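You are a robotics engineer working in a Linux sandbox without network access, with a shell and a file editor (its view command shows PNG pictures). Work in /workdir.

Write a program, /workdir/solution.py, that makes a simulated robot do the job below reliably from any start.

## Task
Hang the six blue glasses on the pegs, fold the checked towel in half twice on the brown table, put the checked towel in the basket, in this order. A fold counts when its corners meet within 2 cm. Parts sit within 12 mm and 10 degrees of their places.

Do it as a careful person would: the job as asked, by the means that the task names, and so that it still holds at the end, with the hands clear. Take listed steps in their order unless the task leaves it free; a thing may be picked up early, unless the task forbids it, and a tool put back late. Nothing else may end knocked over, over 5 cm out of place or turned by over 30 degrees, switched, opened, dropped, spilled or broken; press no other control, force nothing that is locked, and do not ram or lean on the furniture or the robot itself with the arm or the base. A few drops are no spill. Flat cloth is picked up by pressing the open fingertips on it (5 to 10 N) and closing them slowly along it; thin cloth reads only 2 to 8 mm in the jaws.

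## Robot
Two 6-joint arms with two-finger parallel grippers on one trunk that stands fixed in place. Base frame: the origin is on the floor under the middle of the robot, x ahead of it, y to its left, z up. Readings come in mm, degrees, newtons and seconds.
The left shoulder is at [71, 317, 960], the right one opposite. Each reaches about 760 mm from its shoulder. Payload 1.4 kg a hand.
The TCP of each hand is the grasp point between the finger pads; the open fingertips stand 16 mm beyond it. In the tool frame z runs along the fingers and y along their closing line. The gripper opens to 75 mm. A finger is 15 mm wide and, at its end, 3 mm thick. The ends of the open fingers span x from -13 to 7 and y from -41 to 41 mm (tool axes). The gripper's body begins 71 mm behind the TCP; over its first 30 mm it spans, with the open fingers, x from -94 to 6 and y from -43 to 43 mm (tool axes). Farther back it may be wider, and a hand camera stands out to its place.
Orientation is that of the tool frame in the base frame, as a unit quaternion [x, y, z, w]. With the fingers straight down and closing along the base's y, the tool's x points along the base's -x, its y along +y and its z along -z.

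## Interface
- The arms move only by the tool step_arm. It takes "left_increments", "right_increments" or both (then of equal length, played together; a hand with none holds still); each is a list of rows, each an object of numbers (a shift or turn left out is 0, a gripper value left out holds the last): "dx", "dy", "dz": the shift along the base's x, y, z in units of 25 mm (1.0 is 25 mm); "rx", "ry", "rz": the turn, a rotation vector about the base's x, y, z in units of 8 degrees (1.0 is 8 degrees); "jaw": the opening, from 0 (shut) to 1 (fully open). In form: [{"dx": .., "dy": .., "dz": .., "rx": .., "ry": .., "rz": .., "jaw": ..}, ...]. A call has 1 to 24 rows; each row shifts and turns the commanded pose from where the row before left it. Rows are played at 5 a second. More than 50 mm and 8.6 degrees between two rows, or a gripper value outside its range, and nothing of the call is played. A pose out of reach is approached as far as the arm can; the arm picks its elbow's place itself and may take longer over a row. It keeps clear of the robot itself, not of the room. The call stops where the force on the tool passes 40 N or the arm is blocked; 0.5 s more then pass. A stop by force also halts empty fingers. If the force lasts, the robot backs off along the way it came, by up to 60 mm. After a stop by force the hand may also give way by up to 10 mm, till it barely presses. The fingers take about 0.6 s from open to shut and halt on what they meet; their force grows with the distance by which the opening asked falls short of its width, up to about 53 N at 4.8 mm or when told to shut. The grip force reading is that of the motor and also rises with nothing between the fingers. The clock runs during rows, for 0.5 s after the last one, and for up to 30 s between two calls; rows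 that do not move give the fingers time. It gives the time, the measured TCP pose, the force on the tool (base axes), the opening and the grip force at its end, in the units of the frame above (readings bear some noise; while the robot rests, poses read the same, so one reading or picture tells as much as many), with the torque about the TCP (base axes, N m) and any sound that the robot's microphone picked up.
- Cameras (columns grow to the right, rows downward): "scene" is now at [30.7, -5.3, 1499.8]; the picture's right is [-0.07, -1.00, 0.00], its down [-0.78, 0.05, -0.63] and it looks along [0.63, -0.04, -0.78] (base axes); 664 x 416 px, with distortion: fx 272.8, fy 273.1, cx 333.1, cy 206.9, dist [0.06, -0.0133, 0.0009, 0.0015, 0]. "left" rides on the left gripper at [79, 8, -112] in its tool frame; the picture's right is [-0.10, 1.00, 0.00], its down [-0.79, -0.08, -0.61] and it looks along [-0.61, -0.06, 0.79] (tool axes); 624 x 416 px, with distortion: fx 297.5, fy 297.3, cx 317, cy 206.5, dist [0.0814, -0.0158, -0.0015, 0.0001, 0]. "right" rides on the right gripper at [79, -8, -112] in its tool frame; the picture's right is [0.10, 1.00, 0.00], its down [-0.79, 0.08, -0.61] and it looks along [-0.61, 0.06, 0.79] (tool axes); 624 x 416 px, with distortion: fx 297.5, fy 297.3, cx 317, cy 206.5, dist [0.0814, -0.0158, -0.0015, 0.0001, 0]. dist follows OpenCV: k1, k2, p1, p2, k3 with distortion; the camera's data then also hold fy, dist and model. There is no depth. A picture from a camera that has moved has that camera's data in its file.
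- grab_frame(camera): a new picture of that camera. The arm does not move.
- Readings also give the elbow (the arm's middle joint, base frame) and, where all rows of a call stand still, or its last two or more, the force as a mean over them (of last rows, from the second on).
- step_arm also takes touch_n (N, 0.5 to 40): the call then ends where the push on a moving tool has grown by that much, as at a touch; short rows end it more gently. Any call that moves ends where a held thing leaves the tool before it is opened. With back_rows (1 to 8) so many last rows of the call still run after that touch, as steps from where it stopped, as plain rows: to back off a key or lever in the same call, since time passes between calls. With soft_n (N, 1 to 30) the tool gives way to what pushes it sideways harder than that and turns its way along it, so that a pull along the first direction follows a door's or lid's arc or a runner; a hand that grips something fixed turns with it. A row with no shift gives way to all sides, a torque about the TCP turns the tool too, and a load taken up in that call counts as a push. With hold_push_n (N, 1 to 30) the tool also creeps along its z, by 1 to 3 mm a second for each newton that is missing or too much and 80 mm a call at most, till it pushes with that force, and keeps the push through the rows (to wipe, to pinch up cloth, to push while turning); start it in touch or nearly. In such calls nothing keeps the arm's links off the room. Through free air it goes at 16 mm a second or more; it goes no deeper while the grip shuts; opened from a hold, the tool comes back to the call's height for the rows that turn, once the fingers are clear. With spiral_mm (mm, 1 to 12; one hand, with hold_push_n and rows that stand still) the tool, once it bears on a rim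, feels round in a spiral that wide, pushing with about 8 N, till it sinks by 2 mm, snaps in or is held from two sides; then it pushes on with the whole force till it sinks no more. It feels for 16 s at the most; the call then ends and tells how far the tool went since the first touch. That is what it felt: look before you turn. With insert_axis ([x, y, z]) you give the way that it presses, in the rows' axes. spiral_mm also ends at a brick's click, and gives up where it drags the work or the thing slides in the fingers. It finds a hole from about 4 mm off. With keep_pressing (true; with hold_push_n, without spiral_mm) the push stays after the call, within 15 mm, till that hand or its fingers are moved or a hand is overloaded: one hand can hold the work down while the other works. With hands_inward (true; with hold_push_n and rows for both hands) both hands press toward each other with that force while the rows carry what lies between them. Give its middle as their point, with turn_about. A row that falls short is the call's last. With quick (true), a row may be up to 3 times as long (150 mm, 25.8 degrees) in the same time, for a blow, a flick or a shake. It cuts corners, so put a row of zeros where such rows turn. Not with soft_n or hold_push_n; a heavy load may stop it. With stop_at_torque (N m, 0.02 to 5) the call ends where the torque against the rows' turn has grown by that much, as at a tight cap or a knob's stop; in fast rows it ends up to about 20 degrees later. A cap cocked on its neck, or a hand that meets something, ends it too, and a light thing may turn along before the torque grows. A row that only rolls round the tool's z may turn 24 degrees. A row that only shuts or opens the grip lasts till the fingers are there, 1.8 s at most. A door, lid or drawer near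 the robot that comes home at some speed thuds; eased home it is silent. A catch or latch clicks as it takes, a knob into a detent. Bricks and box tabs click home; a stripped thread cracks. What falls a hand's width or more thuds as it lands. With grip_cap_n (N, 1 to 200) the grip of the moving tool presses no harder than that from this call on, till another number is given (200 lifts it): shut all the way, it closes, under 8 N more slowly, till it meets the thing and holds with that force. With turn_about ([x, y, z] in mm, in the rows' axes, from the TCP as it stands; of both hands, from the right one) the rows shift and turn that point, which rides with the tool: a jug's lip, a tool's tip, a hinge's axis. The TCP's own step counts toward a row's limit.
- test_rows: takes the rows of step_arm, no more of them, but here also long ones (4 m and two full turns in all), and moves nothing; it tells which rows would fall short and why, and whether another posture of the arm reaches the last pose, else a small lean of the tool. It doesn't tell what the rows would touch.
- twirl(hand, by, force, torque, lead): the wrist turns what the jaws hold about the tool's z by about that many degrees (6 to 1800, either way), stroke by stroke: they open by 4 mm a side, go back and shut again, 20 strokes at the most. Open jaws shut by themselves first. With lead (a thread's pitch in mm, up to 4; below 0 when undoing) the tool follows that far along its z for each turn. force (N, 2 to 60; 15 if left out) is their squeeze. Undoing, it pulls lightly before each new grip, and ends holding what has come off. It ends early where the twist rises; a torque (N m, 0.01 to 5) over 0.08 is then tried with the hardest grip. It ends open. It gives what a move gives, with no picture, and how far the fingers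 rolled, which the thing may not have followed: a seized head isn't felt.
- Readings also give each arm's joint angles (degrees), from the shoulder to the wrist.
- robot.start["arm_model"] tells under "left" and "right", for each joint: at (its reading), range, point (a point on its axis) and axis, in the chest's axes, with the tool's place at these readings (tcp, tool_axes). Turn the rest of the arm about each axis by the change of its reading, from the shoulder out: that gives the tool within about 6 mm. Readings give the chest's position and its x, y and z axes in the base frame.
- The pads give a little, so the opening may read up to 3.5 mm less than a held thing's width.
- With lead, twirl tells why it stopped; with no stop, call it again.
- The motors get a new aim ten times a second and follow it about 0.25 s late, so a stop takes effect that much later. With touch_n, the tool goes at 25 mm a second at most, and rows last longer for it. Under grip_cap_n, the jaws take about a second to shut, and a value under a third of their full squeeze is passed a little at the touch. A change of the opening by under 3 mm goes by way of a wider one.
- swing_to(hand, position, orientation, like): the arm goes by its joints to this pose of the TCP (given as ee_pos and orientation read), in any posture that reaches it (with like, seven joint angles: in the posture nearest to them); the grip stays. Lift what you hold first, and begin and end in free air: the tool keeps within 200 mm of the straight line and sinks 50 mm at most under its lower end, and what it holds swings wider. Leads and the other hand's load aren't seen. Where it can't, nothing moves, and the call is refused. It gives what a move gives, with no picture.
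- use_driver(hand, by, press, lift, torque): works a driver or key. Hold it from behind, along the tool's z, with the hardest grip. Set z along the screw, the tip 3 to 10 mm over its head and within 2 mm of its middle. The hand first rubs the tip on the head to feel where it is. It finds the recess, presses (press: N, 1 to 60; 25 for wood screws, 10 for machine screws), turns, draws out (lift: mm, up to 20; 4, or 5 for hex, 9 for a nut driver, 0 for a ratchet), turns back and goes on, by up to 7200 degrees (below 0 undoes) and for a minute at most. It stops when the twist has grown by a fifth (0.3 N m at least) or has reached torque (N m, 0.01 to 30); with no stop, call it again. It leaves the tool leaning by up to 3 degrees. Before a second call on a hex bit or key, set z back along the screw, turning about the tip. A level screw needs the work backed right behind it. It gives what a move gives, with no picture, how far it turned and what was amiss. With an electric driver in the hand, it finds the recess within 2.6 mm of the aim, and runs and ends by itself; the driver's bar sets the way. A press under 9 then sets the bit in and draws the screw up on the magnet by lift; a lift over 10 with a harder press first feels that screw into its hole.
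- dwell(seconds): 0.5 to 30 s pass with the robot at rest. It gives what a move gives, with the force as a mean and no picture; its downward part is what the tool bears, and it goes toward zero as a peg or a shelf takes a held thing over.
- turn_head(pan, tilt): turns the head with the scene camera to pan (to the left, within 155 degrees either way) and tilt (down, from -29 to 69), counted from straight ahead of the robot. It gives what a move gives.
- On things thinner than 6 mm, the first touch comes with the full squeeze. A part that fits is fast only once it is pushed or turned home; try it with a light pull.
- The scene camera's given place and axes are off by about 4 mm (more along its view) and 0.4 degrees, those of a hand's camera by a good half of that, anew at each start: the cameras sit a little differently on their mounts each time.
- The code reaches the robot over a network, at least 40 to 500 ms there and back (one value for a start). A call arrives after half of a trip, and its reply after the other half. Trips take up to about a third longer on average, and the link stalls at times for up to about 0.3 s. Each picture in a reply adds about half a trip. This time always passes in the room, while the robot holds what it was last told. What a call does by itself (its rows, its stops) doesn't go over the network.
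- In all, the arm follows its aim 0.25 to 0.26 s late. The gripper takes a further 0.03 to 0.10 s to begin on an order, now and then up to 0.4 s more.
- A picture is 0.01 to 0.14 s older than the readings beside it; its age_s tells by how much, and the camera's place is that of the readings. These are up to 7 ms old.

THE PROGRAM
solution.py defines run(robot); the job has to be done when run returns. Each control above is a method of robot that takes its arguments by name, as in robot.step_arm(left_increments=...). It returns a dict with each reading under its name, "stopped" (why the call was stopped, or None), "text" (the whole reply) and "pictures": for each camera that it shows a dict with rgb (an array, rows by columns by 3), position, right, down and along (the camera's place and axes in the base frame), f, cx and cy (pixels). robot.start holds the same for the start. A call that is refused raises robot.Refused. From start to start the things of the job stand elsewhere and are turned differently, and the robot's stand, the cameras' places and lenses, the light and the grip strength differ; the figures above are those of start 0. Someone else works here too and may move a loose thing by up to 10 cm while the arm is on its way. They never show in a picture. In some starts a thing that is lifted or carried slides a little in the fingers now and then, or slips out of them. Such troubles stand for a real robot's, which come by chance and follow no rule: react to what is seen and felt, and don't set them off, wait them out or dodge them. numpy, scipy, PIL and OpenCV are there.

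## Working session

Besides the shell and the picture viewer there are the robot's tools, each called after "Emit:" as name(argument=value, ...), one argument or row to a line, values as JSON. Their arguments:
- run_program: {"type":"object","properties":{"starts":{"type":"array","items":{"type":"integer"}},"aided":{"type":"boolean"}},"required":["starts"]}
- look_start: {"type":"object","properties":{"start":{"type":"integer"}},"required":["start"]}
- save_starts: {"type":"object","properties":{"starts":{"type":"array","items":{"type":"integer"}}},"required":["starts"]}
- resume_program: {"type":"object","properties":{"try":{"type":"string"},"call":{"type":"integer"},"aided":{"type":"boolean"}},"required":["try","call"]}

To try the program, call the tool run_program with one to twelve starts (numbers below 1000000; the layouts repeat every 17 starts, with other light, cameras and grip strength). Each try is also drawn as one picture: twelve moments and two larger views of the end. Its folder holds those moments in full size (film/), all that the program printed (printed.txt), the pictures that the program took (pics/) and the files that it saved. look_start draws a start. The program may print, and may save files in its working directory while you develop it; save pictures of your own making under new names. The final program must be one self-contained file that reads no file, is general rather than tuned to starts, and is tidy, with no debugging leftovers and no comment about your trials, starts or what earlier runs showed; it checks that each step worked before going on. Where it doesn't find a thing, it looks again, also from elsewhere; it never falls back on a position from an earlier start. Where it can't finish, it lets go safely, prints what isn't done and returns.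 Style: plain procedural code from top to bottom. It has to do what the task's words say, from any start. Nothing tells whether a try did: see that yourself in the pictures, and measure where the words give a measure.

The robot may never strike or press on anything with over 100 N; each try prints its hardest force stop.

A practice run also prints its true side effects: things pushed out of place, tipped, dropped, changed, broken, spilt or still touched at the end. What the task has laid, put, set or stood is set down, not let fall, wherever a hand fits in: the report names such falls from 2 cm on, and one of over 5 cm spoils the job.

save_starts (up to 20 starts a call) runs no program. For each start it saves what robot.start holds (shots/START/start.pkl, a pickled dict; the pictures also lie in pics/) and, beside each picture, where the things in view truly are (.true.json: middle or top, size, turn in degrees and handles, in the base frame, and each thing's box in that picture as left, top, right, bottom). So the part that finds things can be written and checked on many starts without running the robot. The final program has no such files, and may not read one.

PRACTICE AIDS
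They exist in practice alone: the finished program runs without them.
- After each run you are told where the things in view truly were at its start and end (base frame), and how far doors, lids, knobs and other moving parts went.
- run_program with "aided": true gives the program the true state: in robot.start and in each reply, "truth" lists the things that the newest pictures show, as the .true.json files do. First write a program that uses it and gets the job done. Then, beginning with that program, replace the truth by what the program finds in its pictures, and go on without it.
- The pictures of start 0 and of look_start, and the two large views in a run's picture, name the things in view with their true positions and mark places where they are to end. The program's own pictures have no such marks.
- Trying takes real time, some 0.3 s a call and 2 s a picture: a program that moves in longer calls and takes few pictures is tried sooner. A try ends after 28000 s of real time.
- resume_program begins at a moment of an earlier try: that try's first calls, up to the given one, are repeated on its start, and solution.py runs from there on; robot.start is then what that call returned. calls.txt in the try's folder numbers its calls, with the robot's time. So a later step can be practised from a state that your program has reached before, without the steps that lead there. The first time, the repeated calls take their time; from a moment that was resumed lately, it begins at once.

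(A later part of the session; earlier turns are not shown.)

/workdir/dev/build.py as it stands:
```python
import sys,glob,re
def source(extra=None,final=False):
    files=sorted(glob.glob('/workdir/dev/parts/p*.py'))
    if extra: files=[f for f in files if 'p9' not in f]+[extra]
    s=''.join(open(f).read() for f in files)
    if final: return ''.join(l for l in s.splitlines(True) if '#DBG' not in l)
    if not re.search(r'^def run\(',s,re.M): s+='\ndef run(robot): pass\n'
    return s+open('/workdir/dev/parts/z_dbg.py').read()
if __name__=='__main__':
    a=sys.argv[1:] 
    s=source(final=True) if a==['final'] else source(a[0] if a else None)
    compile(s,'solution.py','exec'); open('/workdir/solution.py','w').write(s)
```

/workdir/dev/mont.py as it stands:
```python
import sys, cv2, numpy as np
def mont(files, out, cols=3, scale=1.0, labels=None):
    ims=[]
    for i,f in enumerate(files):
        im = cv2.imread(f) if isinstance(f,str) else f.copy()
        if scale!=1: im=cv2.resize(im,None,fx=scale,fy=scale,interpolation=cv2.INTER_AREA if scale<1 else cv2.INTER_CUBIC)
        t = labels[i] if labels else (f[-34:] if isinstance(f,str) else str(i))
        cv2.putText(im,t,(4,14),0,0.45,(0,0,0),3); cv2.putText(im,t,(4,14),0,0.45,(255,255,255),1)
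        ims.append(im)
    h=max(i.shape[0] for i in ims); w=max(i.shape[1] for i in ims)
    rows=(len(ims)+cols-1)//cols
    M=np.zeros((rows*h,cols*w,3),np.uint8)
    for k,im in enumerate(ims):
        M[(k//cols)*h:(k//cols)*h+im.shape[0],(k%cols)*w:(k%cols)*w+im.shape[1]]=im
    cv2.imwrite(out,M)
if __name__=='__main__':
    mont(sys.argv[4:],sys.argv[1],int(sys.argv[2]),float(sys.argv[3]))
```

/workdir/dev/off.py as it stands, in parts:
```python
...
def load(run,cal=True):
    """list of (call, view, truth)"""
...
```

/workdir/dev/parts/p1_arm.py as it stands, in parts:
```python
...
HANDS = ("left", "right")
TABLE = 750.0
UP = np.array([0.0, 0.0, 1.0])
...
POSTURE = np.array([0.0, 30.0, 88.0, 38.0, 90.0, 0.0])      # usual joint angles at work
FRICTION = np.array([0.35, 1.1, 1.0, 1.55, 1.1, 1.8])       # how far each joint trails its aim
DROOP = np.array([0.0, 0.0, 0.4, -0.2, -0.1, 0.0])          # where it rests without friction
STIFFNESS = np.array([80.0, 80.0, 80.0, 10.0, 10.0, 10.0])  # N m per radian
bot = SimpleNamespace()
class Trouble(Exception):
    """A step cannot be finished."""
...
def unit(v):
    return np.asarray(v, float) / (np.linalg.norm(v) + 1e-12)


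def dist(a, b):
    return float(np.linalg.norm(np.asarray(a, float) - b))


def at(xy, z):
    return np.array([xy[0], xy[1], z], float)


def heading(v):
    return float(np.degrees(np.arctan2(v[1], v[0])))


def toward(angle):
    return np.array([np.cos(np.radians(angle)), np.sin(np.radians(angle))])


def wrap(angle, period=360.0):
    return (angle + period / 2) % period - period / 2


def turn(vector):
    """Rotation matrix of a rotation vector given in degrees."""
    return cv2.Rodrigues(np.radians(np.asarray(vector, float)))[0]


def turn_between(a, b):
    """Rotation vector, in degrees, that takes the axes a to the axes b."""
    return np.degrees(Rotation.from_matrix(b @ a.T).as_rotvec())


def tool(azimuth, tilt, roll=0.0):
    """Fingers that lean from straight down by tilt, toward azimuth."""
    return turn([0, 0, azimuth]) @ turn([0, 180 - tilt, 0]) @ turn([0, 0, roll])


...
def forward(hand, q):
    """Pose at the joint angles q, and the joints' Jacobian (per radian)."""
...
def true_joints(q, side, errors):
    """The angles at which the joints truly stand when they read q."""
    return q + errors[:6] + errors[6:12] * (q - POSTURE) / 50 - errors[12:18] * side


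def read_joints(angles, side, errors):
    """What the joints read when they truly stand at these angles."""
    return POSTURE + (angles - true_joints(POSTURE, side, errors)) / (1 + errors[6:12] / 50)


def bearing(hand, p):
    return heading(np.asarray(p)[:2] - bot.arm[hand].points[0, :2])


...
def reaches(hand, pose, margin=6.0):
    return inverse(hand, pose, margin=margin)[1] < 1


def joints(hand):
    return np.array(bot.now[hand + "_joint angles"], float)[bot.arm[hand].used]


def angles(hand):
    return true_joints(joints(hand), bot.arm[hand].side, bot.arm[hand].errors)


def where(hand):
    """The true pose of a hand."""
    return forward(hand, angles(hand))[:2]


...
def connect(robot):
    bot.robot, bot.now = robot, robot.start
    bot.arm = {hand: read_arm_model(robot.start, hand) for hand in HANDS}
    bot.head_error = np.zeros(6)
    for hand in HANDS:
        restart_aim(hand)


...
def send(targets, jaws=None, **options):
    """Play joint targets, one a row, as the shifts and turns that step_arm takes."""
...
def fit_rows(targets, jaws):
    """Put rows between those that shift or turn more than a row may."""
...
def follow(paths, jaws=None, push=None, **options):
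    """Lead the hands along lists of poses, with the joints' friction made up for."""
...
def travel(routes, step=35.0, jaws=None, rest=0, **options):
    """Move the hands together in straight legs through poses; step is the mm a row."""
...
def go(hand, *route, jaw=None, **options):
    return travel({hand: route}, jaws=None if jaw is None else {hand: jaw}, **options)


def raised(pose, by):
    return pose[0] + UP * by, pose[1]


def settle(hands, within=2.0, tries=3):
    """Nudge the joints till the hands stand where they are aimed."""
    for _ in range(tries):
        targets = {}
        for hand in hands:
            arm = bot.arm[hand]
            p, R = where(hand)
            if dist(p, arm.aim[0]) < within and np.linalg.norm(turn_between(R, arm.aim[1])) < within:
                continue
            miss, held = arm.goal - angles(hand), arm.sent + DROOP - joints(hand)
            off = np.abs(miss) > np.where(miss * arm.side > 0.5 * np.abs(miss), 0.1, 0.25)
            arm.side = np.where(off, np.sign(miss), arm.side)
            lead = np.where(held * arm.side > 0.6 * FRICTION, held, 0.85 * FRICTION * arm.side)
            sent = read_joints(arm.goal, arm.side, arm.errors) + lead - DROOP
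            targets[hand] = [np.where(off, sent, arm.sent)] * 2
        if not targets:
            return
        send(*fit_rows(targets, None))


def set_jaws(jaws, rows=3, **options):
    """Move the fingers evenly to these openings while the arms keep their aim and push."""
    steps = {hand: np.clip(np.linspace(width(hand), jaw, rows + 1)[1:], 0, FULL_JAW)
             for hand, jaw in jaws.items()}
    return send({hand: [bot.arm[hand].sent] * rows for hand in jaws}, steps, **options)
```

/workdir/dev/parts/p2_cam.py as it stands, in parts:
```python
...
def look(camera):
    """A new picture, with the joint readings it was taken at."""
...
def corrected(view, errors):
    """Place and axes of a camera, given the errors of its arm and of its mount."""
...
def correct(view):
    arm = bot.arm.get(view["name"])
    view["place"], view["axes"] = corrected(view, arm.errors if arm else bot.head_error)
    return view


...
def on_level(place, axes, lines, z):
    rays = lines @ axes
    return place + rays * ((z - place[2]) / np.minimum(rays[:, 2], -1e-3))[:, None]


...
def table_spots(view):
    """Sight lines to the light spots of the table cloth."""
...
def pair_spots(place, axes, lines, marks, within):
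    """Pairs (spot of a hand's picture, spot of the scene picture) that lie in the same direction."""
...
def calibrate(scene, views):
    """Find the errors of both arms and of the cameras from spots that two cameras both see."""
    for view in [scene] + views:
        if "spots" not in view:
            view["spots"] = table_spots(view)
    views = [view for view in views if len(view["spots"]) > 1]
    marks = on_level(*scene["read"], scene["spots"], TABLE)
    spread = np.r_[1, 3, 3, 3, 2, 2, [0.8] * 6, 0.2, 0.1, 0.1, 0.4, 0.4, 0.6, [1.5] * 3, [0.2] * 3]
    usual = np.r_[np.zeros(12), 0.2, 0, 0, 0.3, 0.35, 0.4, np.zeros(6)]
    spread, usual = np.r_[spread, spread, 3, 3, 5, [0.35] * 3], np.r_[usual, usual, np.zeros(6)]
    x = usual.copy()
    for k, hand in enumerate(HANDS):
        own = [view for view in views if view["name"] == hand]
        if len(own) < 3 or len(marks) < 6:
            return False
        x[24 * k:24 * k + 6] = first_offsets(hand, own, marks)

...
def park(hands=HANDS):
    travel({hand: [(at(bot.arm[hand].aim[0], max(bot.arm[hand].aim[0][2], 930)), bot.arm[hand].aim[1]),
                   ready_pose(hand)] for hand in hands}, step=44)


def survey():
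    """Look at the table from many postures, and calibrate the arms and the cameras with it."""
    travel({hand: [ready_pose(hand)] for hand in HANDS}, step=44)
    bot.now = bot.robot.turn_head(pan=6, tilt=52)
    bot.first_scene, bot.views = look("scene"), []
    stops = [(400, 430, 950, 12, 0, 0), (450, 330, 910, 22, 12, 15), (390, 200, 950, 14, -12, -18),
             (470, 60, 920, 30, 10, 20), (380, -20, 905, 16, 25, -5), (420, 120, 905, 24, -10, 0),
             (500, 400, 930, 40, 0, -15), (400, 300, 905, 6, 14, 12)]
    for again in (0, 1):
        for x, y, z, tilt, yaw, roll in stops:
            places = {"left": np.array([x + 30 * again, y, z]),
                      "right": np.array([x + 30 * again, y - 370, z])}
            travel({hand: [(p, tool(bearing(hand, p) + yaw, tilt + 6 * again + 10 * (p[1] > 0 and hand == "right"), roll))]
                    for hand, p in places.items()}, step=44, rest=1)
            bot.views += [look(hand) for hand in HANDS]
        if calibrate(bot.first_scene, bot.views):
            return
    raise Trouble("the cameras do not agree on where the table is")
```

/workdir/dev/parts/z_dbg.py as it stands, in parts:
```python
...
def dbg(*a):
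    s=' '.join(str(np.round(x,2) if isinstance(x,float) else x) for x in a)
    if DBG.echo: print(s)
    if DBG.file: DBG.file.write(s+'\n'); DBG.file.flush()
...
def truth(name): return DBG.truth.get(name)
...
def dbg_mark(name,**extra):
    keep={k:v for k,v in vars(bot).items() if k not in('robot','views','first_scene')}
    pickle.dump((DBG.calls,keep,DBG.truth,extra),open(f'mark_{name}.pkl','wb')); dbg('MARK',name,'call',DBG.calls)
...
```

View /workdir/dev/m1.png

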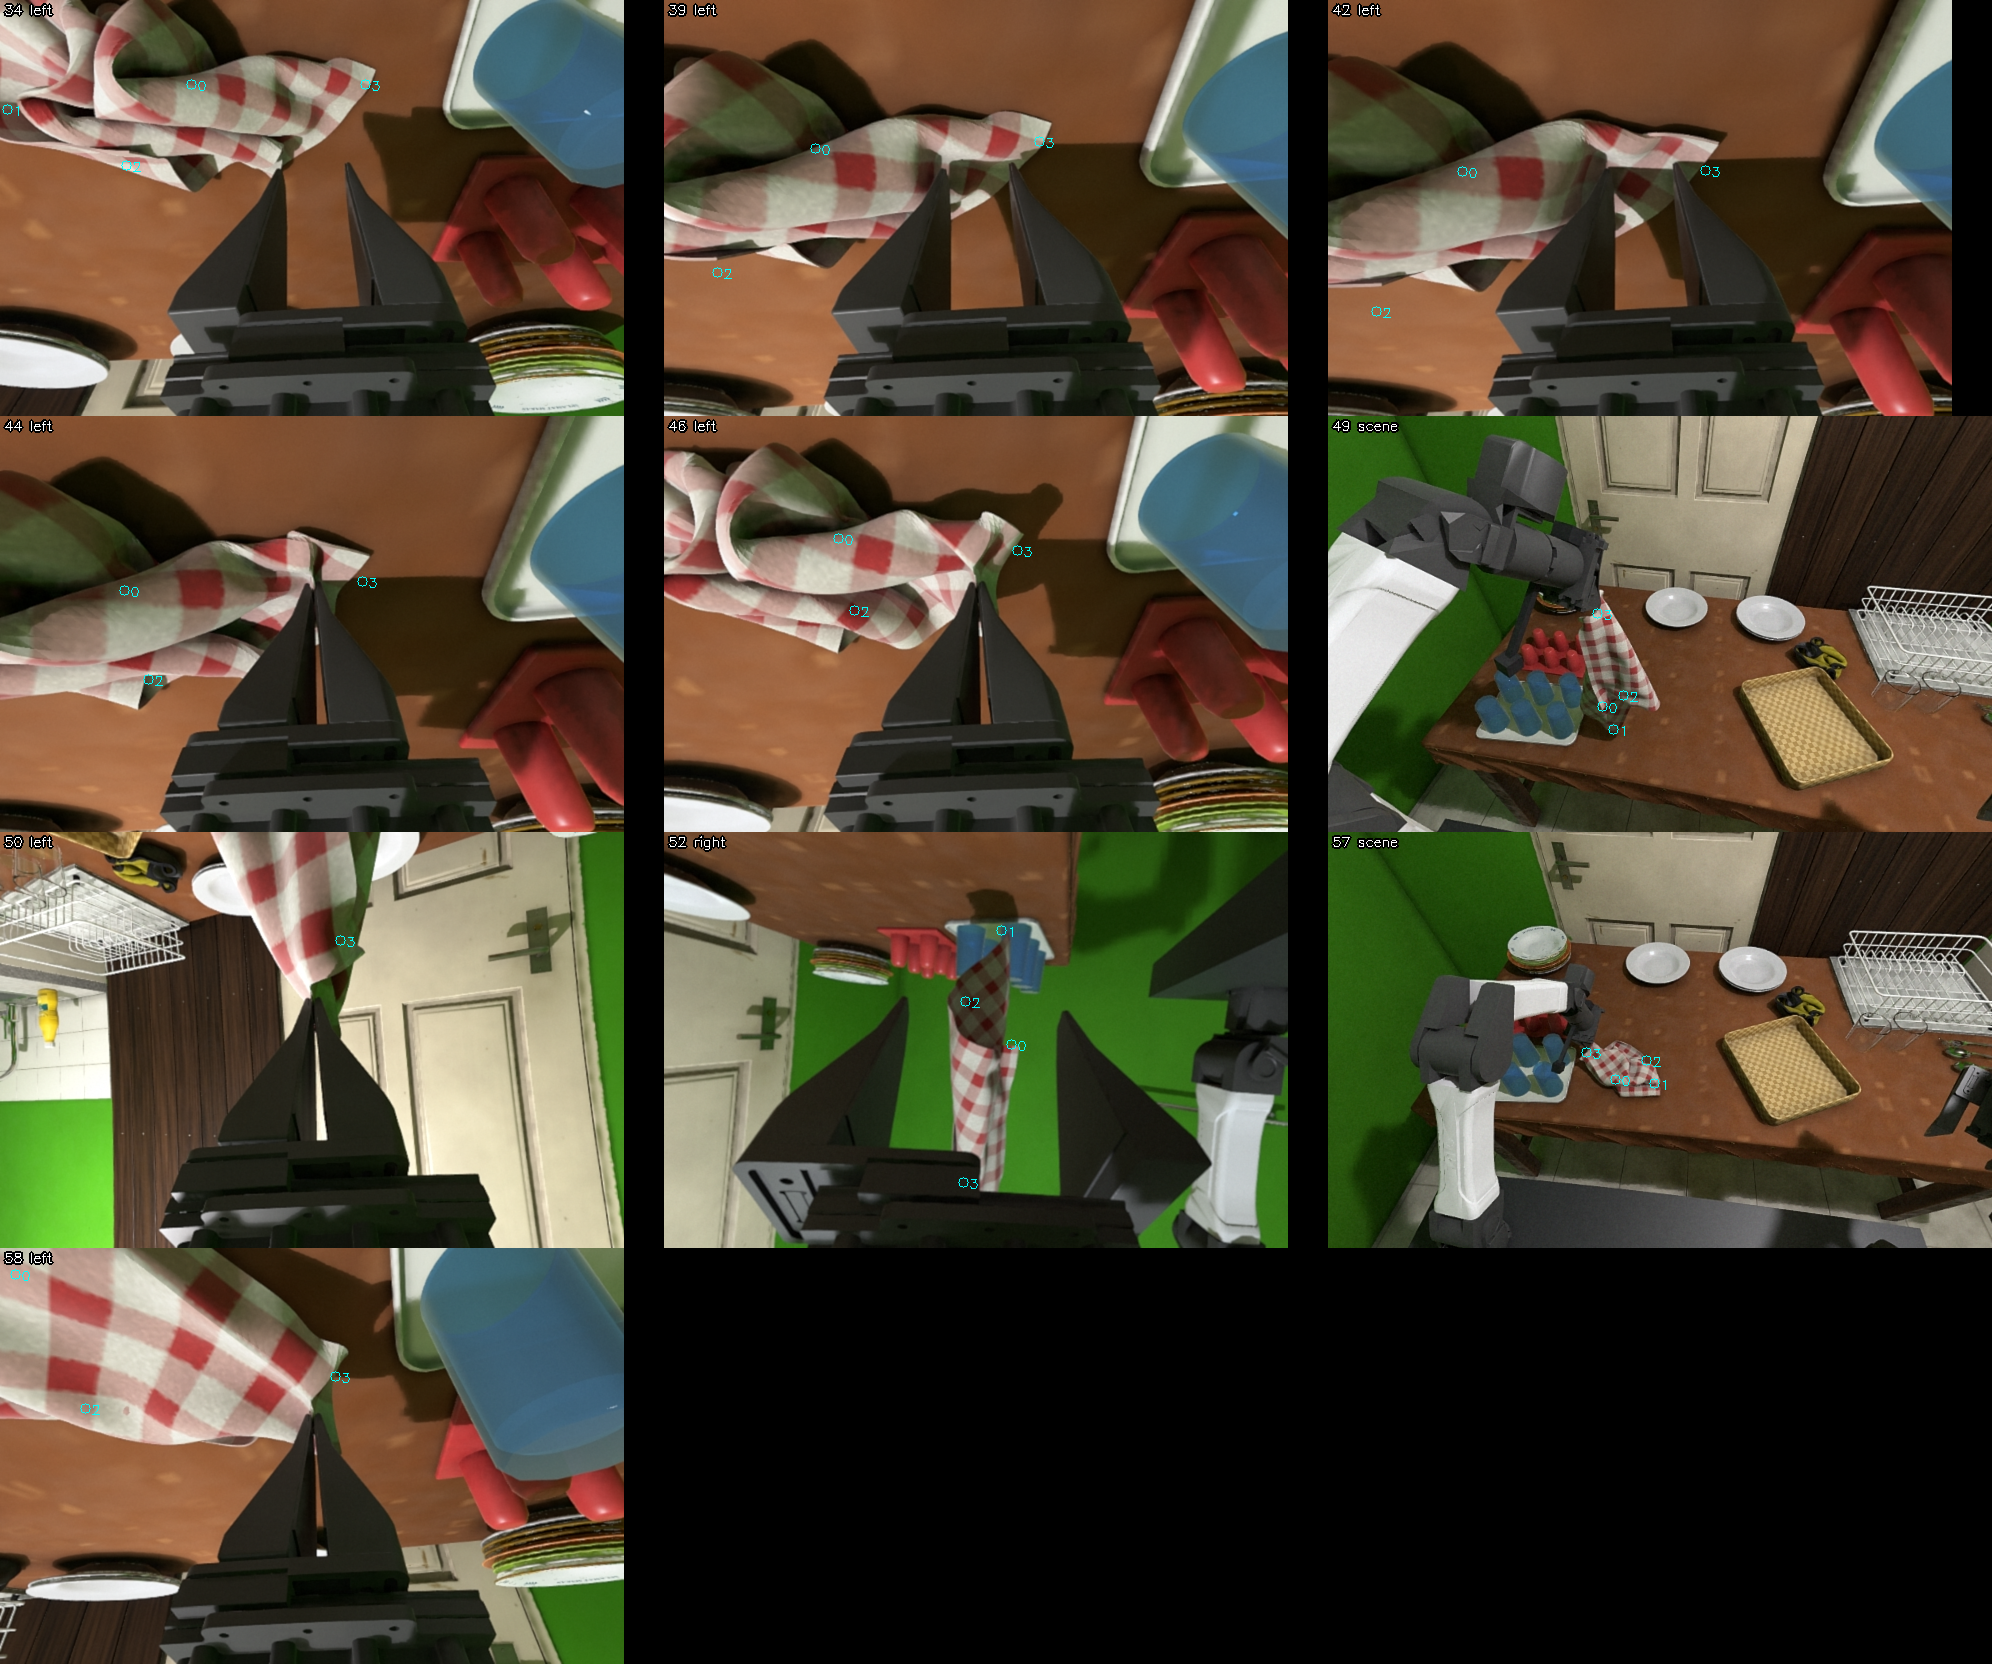

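```bash
cd /workdir/dev; cat > t_f.py <<'EOF'
from off import *
np.set_printoptions(precision=2,linewidth=220)
for st in (3,4,5):
    L=pickle.load(open(f'../runs/006_start{st}/log.pkl','rb'))
    for h in HANDS:
        rows=[]
        for e in L:
            if e['name']=='step_arm' and h+'_increments' in e['kw'] and e['call']<30:
                q=np.delete(np.array(e['r'][h+'_joint angles']),2); err,side,sent,goal=e['cal'][h]
                rows.append((side,sent-q))
        S=np.array([r[0] for r in rows]);H=np.array([r[1] for r in rows])
        out=[np.linalg.lstsq(np.c_[S[:,j],np.ones(len(S))],H[:,j],rcond=None)[0] for j in range(6)]
        out=np.array(out); print(st,h,'fr',out[:,0],'bias',out[:,1],'res',(H-S*out[:,0]-out[:,1]).std(0))
for st in (3,5):
    L=pickle.load(open(f'../runs/006_start{st}/log.pkl','rb')); h='left'; pq=None
    for e in L:
        if e['name']=='step_arm' and h+'_increments' in e['kw'] and 27<e['call']<41:
            q=np.delete(np.array(e['r'][h+'_joint angles']),2); err,side,sent,goal=e['cal'][h]
            if pq is not None: print(e['call'],'dsent',sent-ps,'dq',q-pq,'held',sent-q,'miss',goal-true_joints(q,side,err))
            pq,ps=q,sent
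EOF
python3 t_f.py
```

```text
3 left fr [0.2  0.97 0.99 0.98 0.79 0.91] bias [ 0.02  0.3  -0.26 -0.03 -0.17 -0.03] res [0.28 0.31 0.35 0.33 0.27 0.43]
3 right fr [0.16 0.98 0.91 1.05 0.82 0.89] bias [-0.13  0.12 -0.38 -0.23 -0.01 -0.08] res [0.29 0.39 0.31 0.38 0.28 0.46]
4 left fr [0.29 0.9  0.97 0.78 0.72 0.76] bias [-0.07  0.17 -0.2  -0.22 -0.2  -0.04] res [0.17 0.26 0.29 0.26 0.26 0.36]
4 right fr [0.21 1.09 1.15 1.01 0.85 0.93] bias [-0.06 -0.03 -0.27  0.01 -0.1  -0.04] res [0.29 0.47 0.63 0.53 0.31 0.35]
5 left fr [0.1  0.99 1.03 0.96 0.78 0.93] bias [ 0.02  0.06 -0.13 -0.18 -0.12 -0.05] res [0.19 0.22 0.25 0.18 0.16 0.4 ]
5 right fr [0.34 1.02 1.04 1.18 0.7  1.01] bias [-0.15 -0.   -0.03 -0.31 -0.08 -0.11] res [0.27 0.41 0.43 0.34 0.33 0.4 ]
30 dsent [ 45.3   73.93 -55.38   1.21   4.02  18.48] dq [ 44.9  73.  -54.2   0.7   3.8  18.7] held [ 0.05  0.88 -0.86  0.87 -0.61 -0.99] miss [-0.3  -0.22  0.54 -0.88  0.39  0.81]
31 dsent [-0.94  0.    1.88 -3.08  2.75  3.51] dq [-0.6  0.1  0.1 -1.4  1.6  1.6] held [-0.29  0.78  0.93 -0.81  0.54  0.92] miss [ 0.01 -0.32  0.48  0.31 -0.5  -0.6 ]
32 dsent [ 0.   -2.06  0.48  2.85 -2.58 -3.24] dq [ 0.  -0.1  0.7  1.4 -1.4 -1.8] held [-0.29 -1.18  0.71  0.64 -0.65 -0.52] miss [ 0.01 -0.25 -0.22 -0.88  0.19  1.  ]
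33 dsent [ 0.   -0.25  0.   -2.85  0.    3.24] dq [-0.1  0.   0.1 -1.4 -0.2  1.9] held [-0.19 -1.43  0.61 -0.81 -0.45  0.82] miss [ 0.11 -0.25 -0.32  0.31  0.39 -0.7 ]
35 dsent [ -0.05   6.65   7.55 -12.44  -0.16   0.27] dq [  0.    3.6   7.5 -12.1   0.    0.5] held [-0.24  1.62  0.65 -1.15 -0.61  0.59] miss [ 0.11  0.52  0.05  0.2   0.39 -1.19]
36 dsent [ 0.    0.52  0.    0.    2.75 -3.51] dq [ 0.   0.6  0.1 -0.4  1.5 -2.1] held [-0.24  1.54  0.55 -0.75  0.64 -0.82] miss [ 0.11 -0.08 -0.05  0.6  -0.4   0.71]
37 dsent [ 0.    0.    0.    3.08 -2.58  3.24] dq [ 0.   0.5  0.1  2.7 -1.1  1.8] held [-0.24  1.04  0.45 -0.37 -0.85  0.62] miss [ 0.11 -0.58 -0.15 -1.89 -0.01 -0.9 ]
38 dsent [ 0.   -2.58  0.   -2.85  0.   -3.24] dq [ 0.  -0.1 -0.2 -2.1 -0.1 -1.9] held [-0.24 -1.44  0.65 -1.11 -0.75 -0.72] miss [ 0.11 -0.5   0.05  0.    0.09  0.81]
40 dsent [ 0.    3.82  1.24 -3.23 -0.16 -0.27] dq [ 0.   0.9  1.5 -3.9 -0.5 -0.5] held [-0.24  1.48  0.39 -0.45 -0.41 -0.49] miss [ 0.11  0.39 -0.21  0.9   0.59  1.3 ]
30 dsent [ 44.52  73.36 -55.84  -1.33   4.07  18.48] dq [ 44.2  71.4 -53.3  -2.2   3.9  18.7] held [ 0.1   1.29 -1.7   1.5  -0.62 -0.92] miss [-0.25  0.19 -0.29 -0.25  0.39  0.87]
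31 dsent [-0.71  0.19 -0.3  -3.53  2.74  3.56] dq [-0.3  0.  -0.3 -1.8  1.5  1.9] held [-0.31  1.48 -1.69 -0.23  0.62  0.74] miss [-0.01  0.19  0.    0.89 -0.41 -0.79]
32 dsent [ 0.    0.19  0.    3.3  -2.57 -3.29] dq [ 0.   0.1 -0.1  1.6 -1.  -1.7] held [-0.31  1.57 -1.59  1.47 -0.95 -0.85] miss [-0.01  0.09  0.1  -0.05 -0.12  0.67]
34 dsent [ -0.05   3.95  10.25 -15.76  -0.16  -0.27] dq [ -0.3   4.4   8.2 -13.6  -0.7  -0.7] held [-0.06  1.12  0.46 -0.69 -0.41 -0.42] miss [ 0.29  0.02 -0.14  0.65  0.59  1.37]
35 dsent [0.71 0.   0.   3.53 2.74 3.56] dq [0.4 0.  0.5 1.4 1.5 2.2] held [ 0.25  1.12 -0.04  1.43  0.82  0.94] miss [-0.05  0.02 -0.63 -0.08 -0.21 -0.59]
36 dsent [ 0.    0.   -1.87  0.    0.   -3.29] dq [ 0.   0.1 -0.9  0.7  0.2 -1.3] held [ 0.25  1.02 -1.01  0.73  0.62 -1.05] miss [-0.05 -0.08  0.23 -0.78 -0.41  0.47]
37 dsent [ 0.    0.    0.   -3.3  -2.57  3.29] dq [ 0.   0.   0.  -2.4 -1.3  1.8] held [ 0.25  1.02 -1.01 -0.16 -0.65  0.44] miss [-0.05 -0.08  0.23  0.95  0.18 -1.08]
39 dsent [ 0.05  1.75  3.12 -3.24 -0.16  0.27] dq [ 0.1  0.9  2.3 -3.3 -0.3  0.2] held [ 0.2   1.87 -0.19 -0.1  -0.52  0.51] miss [-0.15  0.78 -0.78  1.24  0.49 -1.28]
40 dsent [-0.    2.81  1.42 -1.03  0.25  0.  ] dq [ 0.   0.5  0.  -0.5  0.   0.2] held [ 0.2   4.18  1.23 -0.63 -0.27  0.31] miss [-0.15  0.58 -0.63  1.28  0.49 -1.48]
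```

```bash
cd /workdir/dev; cat > t_play2.py <<'EOF'
from off import *
np.set_printoptions(precision=1)
for run in sys.argv[1:]:
    V=load(run); E={h:bot.arm[h].errors.copy() for h in HANDS}
    s=correct(V[0]); marks=on_level(s['place'],s['axes'],table_spots(s),750)
    for h in HANDS:
      for v in V:
        if v['name']!=h: continue
        v['spots']=table_spots(v); q=v['joints'][h]
        if len(v['spots'])<6: continue
        x=np.zeros(6)
        for w in (3,2,1.5):
            own,oth,_=pair_spots(*corrected(v,E[h]+np.r_[x,np.zeros(18)]),v['spots'],marks,w)
            def f(x):
                p,a=corrected(v,E[h]+np.r_[x,np.zeros(18)]); X=(marks[oth]-p)@a.T
                r=(X-v['spots'][own]*X[:,2:])[:,:2].ravel()/2
                return np.r_[r/(1+r*r)**.25,x/[.5,.4,.4,1,2,2]]
            r=least_squares(f,x); x=r.x
        print(run,v['call'],h[0],len(own),'err',x+true_joints(q,v['sides'][h],E[h])-q,'side',v['sides'][h],'q',q.round(0),round(np.median(np.abs(r.fun)),2))
EOF
python3 t_play2.py 006_start5; grep -n "def go" -A28 base.py | head -60
```

```text
006_start5 5 l 3 err [-1.6 -1.4  1.4 -1.3 -2.6  1.4] side [ 1.   1.  -1.   1.   0.3  0.8] q [-21.  19.  84.  66.  90.   1.] 0.06
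006_start5 8 l 10 err [-1.5 -1.2  1.3 -0.9 -3.1  1.2] side [ 1.   0.3  1.  -1.   1.  -1. ] q [-1. 16. 98. 44. 96. -2.] 0.18
006_start5 11 l 11 err [-1.2 -1.4  1.3 -1.3 -2.2  1.4] side [ 1. -1. -1.  1. -1.  1.] q [15. 13. 93. 62. 86.  5.] 0.19
006_start5 14 l 11 err [-1.3 -1.3  1.4 -0.6 -2.8  1.2] side [ 1.  1. -1. -1.  1. -1.] q [34. 27. 83. 40. 97. -9.] 0.11
006_start5 17 l 17 err [-0.9 -1.1  1.7 -1.4 -1.9  1.2] side [ 1.  1. -1.  1. -1.  1.] q [45. 36. 68. 61. 96. 29.] 0.22
006_start5 20 l 10 err [-1.1 -1.1  1.3 -0.9 -1.8  2.2] side [-1. -1.  1. -1. -1. -1.] q [ 26.  17.  99.  40.  86. -10.] 0.22
006_start5 23 l 4 err [-1.4 -1.4  1.2 -0.7 -2.9  1.2] side [-1.  1. -1. -1.  1.  1.] q [-15.  13. 104.  22.  89.  14.] 0.11
006_start5 26 l 6 err [-1.6 -1.3  1.4 -1.5 -2.7  1.2] side [ 1.  1. -1.  1.  1. -1.] q [ 1. 21. 93. 62. 92.  1.] 0.19
006_start5 33 l 7 err [-1.3 -0.9  1.7 -2.  -2.6  1.2] side [-1.  1. -1.  1. -1. -1.] q [10. 50. 60. 63. 94. 12.] 0.15
006_start5 49 l 2 err [-1.3 -1.4  1.7 -1.4 -2.2  1.2] side [ 1. -1. -1.  1.  1.  1.] q [21.  0. 57. 74. 94.  0.] 0.2
006_start5 57 l 5 err [-1.2 -1.2  1.3 -0.9 -2.7  1.4] side [-1.  1. -1. -1.  1. -1.] q [ 6. 37. 94. 29. 93. -3.] 0.07
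006_start5 6 r 12 err [-0.7 -0.4  1.1  0.1 -1.6  1.1] side [ 1.  1. -1.  1. -1. -1.] q [47. 41. 51. 66. 90. -1.] 0.21
006_start5 9 r 16 err [-0.6 -0.4  0.7  0.5 -1.7  0.7] side [-1. -1.  1. -1. -1.  1.] q [31. 35. 72. 52. 84.  3.] 0.09
006_start5 12 r 15 err [-0.6 -0.5  0.4  0.3 -2.2  1. ] side [-1. -1.  1.  1.  1. -1.] q [24. 15. 89. 63. 94. -5.] 0.24
006_start5 15 r 8 err [-0.5 -0.6  0.2  0.5 -2.3  0.8] side [-1.  1.  1. -1. -1.  1.] q [ -5.  13. 102.  35.  83.   9.] 0.18
006_start5 18 r 12 err [-0.8 -0.6  0.2  0.2 -2.6  1.1] side [-1. -1.  1.  1.  1. -1.] q [-15.   9. 107.  50.  84. -29.] 0.19
006_start5 21 r 7 err [-0.7 -0.7  0.2  0.5 -2.3  0.6] side [ 1.  1. -1. -1.  1.  1.] q [  9.   9. 109.  38.  95.  11.] 0.14
006_start5 24 r 6 err [-0.8 -0.6  0.5  1.3 -2.2  0.6] side [ 1.  1. -1. -1. -1. -1.] q [ 38.  27.  90.  12.  91. -15.] 0.14
006_start5 27 r 9 err [-0.5 -0.5  0.9 -0.  -1.5  0.8] side [-1.  1. -1.  1. -1.  1.] q [34. 38. 67. 70. 88. -1.] 0.13
006_start5 51 r 8 err [-0.8 -0.9 -0.   2.3 -1.5  0.9] side [ 1.  1. -1. -1. -1. -1.] q [ 25. -11. 138.   9.  56. -32.] 0.47
92:def go(h,p,R=None,jaw=None,**kw): return move({h:(p,R)},jaws={h:jaw},**kw)
93-def by(h,d,**kw): return go(h,S['cmd'][h][0]+np.array(d,float),**kw)
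94-def K_of(c): return np.array([[c['f'],0,c['cx']],[0,c['fy'],c['cy']],[0,0,1.]])
95-def axes_of(c): return np.array([c['right'],c['down'],c['along']],float)
96-def project(c,P):
97-    X=(np.asarray(P,float)-c['position'])@axes_of(c).T
98-    x,y=X[...,0]/X[...,2],X[...,1]/X[...,2]; k1,k2,p1,p2,k3=c['dist']; r2=x*x+y*y; g=1+k1*r2+k2*r2*r2
99-    return np.stack([c['f']*(x*g+2*p1*x*y+p2*(r2+2*x*x))+c['cx'],c['fy']*(y*g+p1*(r2+2*y*y)+2*p2*x*y)+c['cy']],-1)
100-def rays(c,uv):
101-    n=cv2.undistortPoints(np.asarray(uv,float).reshape(-1,1,2),K_of(c),np.array(c['dist'],float))[:,0]
102-    return np.c_[n,np.ones(len(n))]@axes_of(c)
103-def on_plane(c,uv,z):
104-    d=rays(c,uv); return np.array(c['position'])+d*((z-c['position'][2])/d[:,2])[:,None]
```

```bash
cd /workdir/dev; python3 - <<'EOF'
s=open('parts/p1_arm.py').read()
s=s.replace("[0.35, 1.1, 1.0, 1.55, 1.1, 1.8])  ","[0.22, 1.0, 1.0, 0.98, 0.76, 0.85])")
s=s.replace("[0.0, 0.0, 0.4, -0.2, -0.1, 0.0])   ","[0.0, -0.1, 0.2, 0.15, 0.1, 0.05])  ")
a=s.index('def settle('); b=s.index('def set_jaws(')
s=s[:a]+'''def settle(hands, within=2.5, tries=2):
    """Nudge the joints that keep the hands off their aim."""
    for _ in range(tries):
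        targets = {}
        for hand in hands:
            arm = bot.arm[hand]
            p, R, J = forward(hand, angles(hand))
            if dist(p, arm.aim[0]) < within and np.linalg.norm(turn_between(R, arm.aim[1])) < within:
                continue
            miss, held = arm.goal - angles(hand), arm.sent + DROOP - joints(hand)
            onward = miss * arm.side > 0.5 * np.abs(miss)
            effect = np.radians(np.abs(miss)) * np.maximum(np.linalg.norm(J[:3], axis=0), 80)
            off = effect > np.where(onward, 0.8, 1.4)
            arm.side = np.where(off, np.sign(miss), arm.side)
            lead = np.where(onward, held, 0.8 * FRICTION * arm.side)
            sent = read_joints(arm.goal, arm.side, arm.errors) + lead - DROOP
            targets[hand] = [np.where(off, sent, arm.sent)] * 3
        if not targets:
            return
        send(*fit_rows(targets, None))


'''+s[b:]
s=s.replace('''def joints(hand):''','''def leaned(hand, p, R):
    """The pose at p with the axes R, leaned outward no more than the arm needs to reach it."""
    across = np.cross(at(toward(bearing(hand, p)), 0), UP)
    poses = [(np.asarray(p, float), turn(across * lean) @ R) for lean in range(0, 80, 5)]
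    return next((pose for pose in poses if reaches(hand, pose)), poses[9])


def joints(hand):''')
open('parts/p1_arm.py','w').write(s)
s=open('parts/p2_cam.py').read()
s=s.replace("step=44, rest=1)\n            bot.views","step=44, rest=2)\n            bot.views")
s=s.replace("usual = np.r_[np.zeros(12), 0.2, 0, 0, 0.3, 0.35, 0.4,","usual = np.r_[np.zeros(12), 0.1, 0, 0, 0.2, 0.3, 0.1,")
s=s.replace("0.2, 0.1, 0.1, 0.4, 0.4, 0.6,","0.15, 0.1, 0.1, 0.3, 0.3, 0.3,")
open('parts/p2_cam.py','w').write(s)
EOF
cat > cl.py <<'EOF'

def corners():
    return np.array(truth('checked towel')['own_corners'], float)

def pinch_axes(hand, p, ridge):
    """level closing line across the heading ridge; least tilt that reaches"""
    az = bearing(hand, p) + wrap(ridge - bearing(hand, p), 180)
    for tilt in range(0, 50, 5):
        for twist in (0, 0.25, 0.5, 1):
            if twist and tilt < 25: continue
            R = tool(az + (bearing(hand, p) - az) * twist, tilt)
            if reaches(hand, (p, R)) and reaches(hand, (p + UP * 50, R)):
                return R
    raise Trouble('no reach')

def pinch(hand, xy, ridge, opening=30, push=8, pics=True, roll=0):
    p = at(xy, TABLE); R = pinch_axes(hand, p, ridge)
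    R = R @ turn([roll, 0, 0])
    cur = bot.arm[hand].aim
    go(hand, leaned(hand, at(cur[0], max(cur[0][2], 880)), cur[1]), leaned(hand, p + UP * 110, R), jaw=opening, rest=2)
    if pics: look(hand)
    go(hand, (p + UP * 50, R), (p + UP * 16, R), step=20, rest=2); settle([hand])
    if pics: look(hand)
    follow({hand: [(p + UP * z, R) for z in (10, 5, 0)]})
    follow({hand: [(p, R)] * 4}, push={hand: -UP * push})
    set_jaws({hand: 0}, rows=8)
    if pics: look(hand)
    go(hand, (p + UP * 35, R), step=12, rest=1)
    if pics: look(hand)
    return p, R

def flat_axes(hand):
    """the held axes, stood upright"""
    R = bot.arm[hand].aim[1]
    return tool(heading(R[:, 1]) - 90, 0)

def both(a, b, Ra, Rb):
    return {'left': leaned('left', a, Ra), 'right': leaned('right', b, Rb)}

def move2(*stages, **kw):
    return travel({h: [s[h] for s in stages] for h in HANDS}, **kw)

def release(hands, opening=30):
    set_jaws({h: opening for h in hands}, rows=5)
    travel({h: [raised(bot.arm[h].aim, 40), leaned(h, bot.arm[h].aim[0] + UP * 120, bot.arm[h].aim[1])] for h in hands}, step=20)
EOF
cat > e4_.py <<'EOF'

def run(robot):
    connect(robot)
    f = robot.start['pictures']['scene']['f']
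    survey(); park(); look('scene')
    C = corners(); cen = np.array(truth('checked towel')['centre'])
    x0, yc = cen[0] - 196, cen[1] - 5          # table edge, middle of the free room
    across = int(f * 10) % 2
    dbg('variant across', across)
    inward = unit((cen - C[3])[:2])
    pinch('left', C[3][:2] + inward * 22, heading(inward) + (0 if across else 90), 26)
    Ra = flat_axes('left')
    go('left', leaned('left', np.array([x0 + 130, yc + 60, 960]), Ra), leaned('left', np.array([x0 + 90, yc - 50, 1180]), Ra), step=30, rest=4)
    look('scene')
    go('left', leaned('left', np.array([x0 + 100, yc + 20, 1090]), Ra), leaned('left', np.array([x0 + 110, yc + 190, 960]), Ra), step=22, rest=2)
    look('scene'); dbg_mark('kite')
    C = corners(); inward = unit((bot.arm['left'].aim[0] - C[1])[:2])
    pinch('right', C[1][:2] + inward * 22, heading(inward) + (0 if across else 90), 26)
    Rb = flat_axes('right')
    P = lambda x, y, z: np.array([x0 + x, yc + 15 + y, z], float)
    move2(both(P(70, 170, 1010), P(70, -170, 1010), Ra, Rb), both(P(50, 190, 1010), P(50, -190, 1010), Ra, Rb), step=22, rest=4)
    look('scene'); dbg_mark('tri_hang')
    move2(both(P(60, 190, 950), P(60, -190, 950), Ra, Rb), both(P(230, 188, 810), P(230, -188, 810), Ra, Rb), both(P(260, 185, 765), P(260, -185, 765), Ra, Rb), step=20, rest=2)
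    release(['right']); park(['right'])
    look('scene'); dbg_mark('tri')
    C = corners(); dbg('sides', [dist(C[i], C[(i + 1) % 4]) for i in range(4)], dist(C[1], C[3]))
    k = 0 if C[0][1] < C[2][1] else 2
    inward = unit(unit((C[1] - C[k])[:2]) + unit((C[3] - C[k])[:2]))
    side = dist(C[k], C[3])
    pinch('right', C[k][:2] + inward * 22, heading(inward) + (0 if across else 90), 26)
    Rb = turn([0, 0, 45]) @ flat_axes('right'); Ra = turn([0, 0, 45]) @ Ra
    if not reaches('left', leaned('left', P(100, 100, 900), Ra)): Ra = turn([0, 0, -45]) @ Ra
    if not reaches('right', leaned('right', P(100, -100, 900), Rb)): Rb = turn([0, 0, -45]) @ Rb
    w = (side - 30) / 2
    move2(both(P(140, w - 20, 900), P(60, -w + 20, 900), Ra, Rb), both(P(50, w - 10, 1080), P(50, -w + 10, 1080), Ra, Rb), both(P(30, w, 1090), P(30, -w, 1090), Ra, Rb), step=25, rest=4)
    look('scene'); dbg_mark('open_hang')
    move2(both(P(20, w, 1030), P(20, -w, 1030), Ra, Rb), both(P(260, w, 810), P(260, -w, 810), Ra, Rb), both(P(300, w, 760), P(300, -w, 760), Ra, Rb), step=20, rest=2)
    look('scene')
    release(HANDS); park()
    look('scene'); dbg_mark('flat')
    C = corners(); dbg('sides', [dist(C[i], C[(i + 1) % 4]) for i in range(4)], dist(C[1], C[3]))
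EOF
cat cl.py e4_.py > e4.py; python3 build.py e4.py; python3 - <<'EOF'
import pickle
for s in range(17): print(s,int(pickle.load(open(f'/workdir/shots/{s}/start.pkl','rb'))['pictures']['scene']['f']*10)%2,end=' | ')
EOF
```

```text
0 0 | 1 1 | 2 1 | 3 1 | 4 0 | 5 0 | 6 1 | 7 0 | 8 1 | 9 0 | 10 0 | 11 1 | 12 0 | 13 0 | 14 0 | 15 1 | 16 0 | 
```

Emit:
run_program(
  starts=[3,4,5,10,0,7,9,12],
  aided=true,
)

```text
start 3: the program ran to its end; ended at 149 s after 84 calls; force stops 0; side effects: none; picture: runs/007_start3/film.png
truly, at the start (base frame, mm): blue glass middle [490.0, 521.0, 801.0], turned -86.0 degrees; blue glass middle [496.0, 434.0, 801.0], turned -86.0 degrees; blue glass middle [502.0, 346.0, 801.0], turned -86.0 degrees; blue glass middle [400.0, 515.0, 801.0], turned -86.0 degrees; blue glass middle [406.0, 427.0, 801.0], turned -86.0 degrees; blue glass middle [412.0, 340.0, 801.0], turned -86.0 degrees; checked towel middle [521.0, 118.0, 774.0], its own corners [[510.0, 139.0, 751.0], [525.0, 23.0, 763.0], [530.0, 114.0, 813.0], [509.0, 256.0, 751.0]], 21% lying open; brown table top [695.0, -144.0, 750.0], turned -90.0 degrees; towel basket top [538.0, -289.0, 754.0], turned -66.0 degrees; draining tray middle [451.0, 430.0, 755.0], turned -86.0 degrees; basket middle [538.0, -289.0, 775.0], turned -66.0 degrees
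truly, at the end (base frame, mm): blue glass middle [490.0, 521.0, 801.0], turned -86.0 degrees; blue glass middle [496.0, 434.0, 801.0], turned -86.0 degrees; blue glass middle [502.0, 346.0, 801.0], turned -86.0 degrees; blue glass middle [400.0, 515.0, 801.0], turned -86.0 degrees; blue glass middle [406.0, 427.0, 801.0], turned -86.0 degrees; blue glass middle [412.0, 340.0, 801.0], turned -86.0 degrees; checked towel middle [459.0, -45.0, 765.0], its own corners [[445.0, 55.0, 775.0], [444.0, -92.0, 759.0], [573.0, 30.0, 751.0], [503.0, 66.0, 751.0]], 30% lying open; brown table top [695.0, -144.0, 750.0], turned -90.0 degrees; draining tray middle [451.0, 430.0, 755.0], turned -86.0 degrees; glass stand middle [650.0, 460.0, 787.0], turned -90.0 degrees; basket middle [538.0, -289.0, 775.0], turned -66.0 degrees; large soup plate middle [940.0, 110.0, 769.0], turned 160.0 degrees

start 4: the program ran to its end; ended at 148 s after 84 calls; force stops 0; side effects: none; picture: runs/007_start4/film.png
truly, at the start (base frame, mm): blue glass middle [458.0, 373.0, 801.0], turned -97.0 degrees; blue glass middle [447.0, 286.0, 801.0], turned -97.0 degrees; blue glass middle [437.0, 199.0, 801.0], turned -97.0 degrees; blue glass middle [368.0, 384.0, 801.0], turned -97.0 degrees; blue glass middle [358.0, 297.0, 801.0], turned -97.0 degrees; blue glass middle [347.0, 210.0, 801.0], turned -97.0 degrees; checked towel middle [471.0, -32.0, 774.0], its own corners [[460.0, -11.0, 751.0], [474.0, -127.0, 763.0], [480.0, -36.0, 813.0], [459.0, 106.0, 751.0]], 21% lying open; towel basket top [440.0, -409.0, 754.0], turned -89.0 degrees; draining tray middle [403.0, 292.0, 755.0], turned -97.0 degrees; basket middle [440.0, -409.0, 775.0], turned -89.0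 degrees
truly, at the end (base frame, mm): blue glass middle [458.0, 373.0, 801.0], turned -97.0 degrees; blue glass middle [447.0, 286.0, 801.0], turned -97.0 degrees; blue glass middle [437.0, 199.0, 801.0], turned -97.0 degrees; blue glass middle [368.0, 384.0, 801.0], turned -97.0 degrees; blue glass middle [358.0, 297.0, 801.0], turned -97.0 degrees; blue glass middle [347.0, 210.0, 801.0], turned -97.0 degrees; checked towel middle [441.0, 84.0, 763.0], its own corners [[361.0, 74.0, 782.0], [429.0, -38.0, 754.0], [297.0, 189.0, 775.0], [568.0, 117.0, 756.0]], 37% lying open; brown table top [645.0, -294.0, 750.0], turned -90.0 degrees; towel basket top [440.0, -409.0, 754.0], turned -89.0 degrees; basket middle [440.0, -409.0, 775.0], turned -89.0 degrees; draining tray middle [403.0, 292.0, 755.0], turned -97.0 degrees; glass stand middle [600.0, 310.0, 787.0], turned -90.0 degrees

start 5: the program ran to its end; ended at 119 s after 85 calls; force stops 0; side effects: none; picture: runs/007_start5/film.png
truly, at the start (base frame, mm): blue glass middle [493.0, 536.0, 801.0], turned -87.0 degrees; blue glass middle [497.0, 449.0, 801.0], turned -87.0 degrees; blue glass middle [502.0, 361.0, 801.0], turned -87.0 degrees; blue glass middle [403.0, 532.0, 801.0], turned -87.0 degrees; blue glass middle [408.0, 444.0, 801.0], turned -87.0 degrees; blue glass middle [412.0, 356.0, 801.0], turned -87.0 degrees; checked towel middle [521.0, 118.0, 774.0], its own corners [[510.0, 139.0, 751.0], [525.0, 23.0, 763.0], [530.0, 114.0, 813.0], [509.0, 256.0, 751.0]], 21% lying open; brown table top [695.0, -144.0, 750.0], turned -90.0 degrees; towel basket top [541.0, -297.0, 754.0], turned -89.0 degrees; draining tray middle [452.0, 446.0, 755.0], turned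 -87.0 degrees
truly, at the end (base frame, mm): blue glass middle [493.0, 536.0, 801.0], turned -87.0 degrees; blue glass middle [497.0, 449.0, 801.0], turned -87.0 degrees; blue glass middle [502.0, 361.0, 801.0], turned -87.0 degrees; blue glass middle [403.0, 532.0, 801.0], turned -87.0 degrees; blue glass middle [408.0, 444.0, 801.0], turned -87.0 degrees; blue glass middle [412.0, 356.0, 801.0], turned -87.0 degrees; checked towel middle [452.0, 217.0, 761.0], its own corners [[408.0, 239.0, 759.0], [351.0, 90.0, 758.0], [546.0, 254.0, 751.0], [583.0, 253.0, 769.0]], 31% lying open; draining tray middle [452.0, 446.0, 755.0], turned -87.0 degrees; glass stand middle [650.0, 460.0, 787.0], turned -90.0 degrees; basket middle [541.0, -297.0, 775.0], turned -89.0 degrees; large soup plate middle [940.0, 110.0, 769.0], turned 160.0 degrees

start 10: the program ran to its end; ended at 160 s after 84 calls; force stops 0; side effects: none; picture: runs/007_start10/film.png
truly, at the start (base frame, mm): blue glass middle [491.0, 435.0, 801.0], turned -86.0 degrees; blue glass middle [497.0, 347.0, 801.0], turned -86.0 degrees; blue glass middle [503.0, 260.0, 801.0], turned -86.0 degrees; blue glass middle [401.0, 429.0, 801.0], turned -86.0 degrees; blue glass middle [407.0, 341.0, 801.0], turned -86.0 degrees; blue glass middle [413.0, 254.0, 801.0], turned -86.0 degrees; checked towel middle [521.0, 18.0, 774.0], its own corners [[510.0, 39.0, 751.0], [524.0, -77.0, 763.0], [530.0, 14.0, 813.0], [509.0, 156.0, 751.0]], 21% lying open; brown table top [695.0, -244.0, 750.0], turned -90.0 degrees; towel basket top [529.0, -326.0, 754.0], turned -68.0 degrees; draining tray middle [452.0, 344.0, 755.0], turned -86.0 degrees
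truly, at the end (base frame, mm): blue glass middle [491.0, 435.0, 801.0], turned -86.0 degrees; blue glass middle [497.0, 347.0, 801.0], turned -86.0 degrees; blue glass middle [503.0, 260.0, 801.0], turned -86.0 degrees; blue glass middle [401.0, 429.0, 801.0], turned -86.0 degrees; blue glass middle [407.0, 341.0, 801.0], turned -86.0 degrees; blue glass middle [413.0, 254.0, 801.0], turned -86.0 degrees; checked towel middle [586.0, -8.0, 759.0], its own corners [[489.0, 51.0, 765.0], [572.0, -180.0, 759.0], [450.0, -72.0, 751.0], [665.0, 146.0, 783.0]], 41% lying open; brown table top [695.0, -244.0, 750.0], turned -90.0 degrees; towel basket top [530.0, -335.0, 754.0], turned -70.0 degrees; draining tray middle [452.0, 344.0, 755.0], turned -86.0 degrees; basket middle [530.0, -335.0, 775.0], turned -70.0 degrees

start 0: the program crashed; ended at 37 s after 29 calls; force stops 0; side effects: none; picture: runs/007_start0/film.png
truly, at the start (base frame, mm): 
truly, at the end (base frame, mm): 
Traceback (most recent call last):
  File "solution.py", line 672, in run
    try: _run(Proxy(robot))
         ~~~~^^^^^^^^^^^^^^
  File "solution.py", line 589, in run
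    C = corners(); cen = np.array(truth('checked towel')['centre'])
  File "solution.py", line 541, in corners
    return np.array(truth('checked towel')['own_corners'], float)
                    ~~~~~~~~~~~~~~~~~~~~~~^^^^^^^^^^^^^^^
TypeError: 'NoneType' object is not subscriptable

start 7: the program crashed; ended at 34 s after 29 calls; force stops 0; side effects: none; picture: runs/007_start7/film.png
truly, at the start (base frame, mm): 
truly, at the end (base frame, mm): 
Traceback (most recent call last):
  File "solution.py", line 672, in run
    try: _run(Proxy(robot))
         ~~~~^^^^^^^^^^^^^^
  File "solution.py", line 589, in run
    C = corners(); cen = np.array(truth('checked towel')['centre'])
  File "solution.py", line 541, in corners
    return np.array(truth('checked towel')['own_corners'], float)
                    ~~~~~~~~~~~~~~~~~~~~~~^^^^^^^^^^^^^^^
TypeError: 'NoneType' object is not subscriptable

start 9: the program crashed; ended at 43 s after 29 calls; force stops 0; side effects: none; picture: runs/007_start9/film.png
truly, at the start (base frame, mm): 
truly, at the end (base frame, mm): 
Traceback (most recent call last):
  File "solution.py", line 672, in run
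    try: _run(Proxy(robot))
         ~~~~^^^^^^^^^^^^^^
  File "solution.py", line 589, in run
    C = corners(); cen = np.array(truth('checked towel')['centre'])
  File "solution.py", line 541, in corners
    return np.array(truth('checked towel')['own_corners'], float)
                    ~~~~~~~~~~~~~~~~~~~~~~^^^^^^^^^^^^^^^
TypeError: 'NoneType' object is not subscriptable

start 12: the program crashed; ended at 38 s after 29 calls; force stops 0; side effects: none; picture: runs/007_start12/film.png
truly, at the start (base frame, mm): 
truly, at the end (base frame, mm): 
Traceback (most recent call last):
  File "solution.py", line 672, in run
    try: _run(Proxy(robot))
         ~~~~^^^^^^^^^^^^^^
  File "solution.py", line 589, in run
    C = corners(); cen = np.array(truth('checked towel')['centre'])
  File "solution.py", line 541, in corners
    return np.array(truth('checked towel')['own_corners'], float)
                    ~~~~~~~~~~~~~~~~~~~~~~^^^^^^^^^^^^^^^
TypeError: 'NoneType' object is not subscriptable
```

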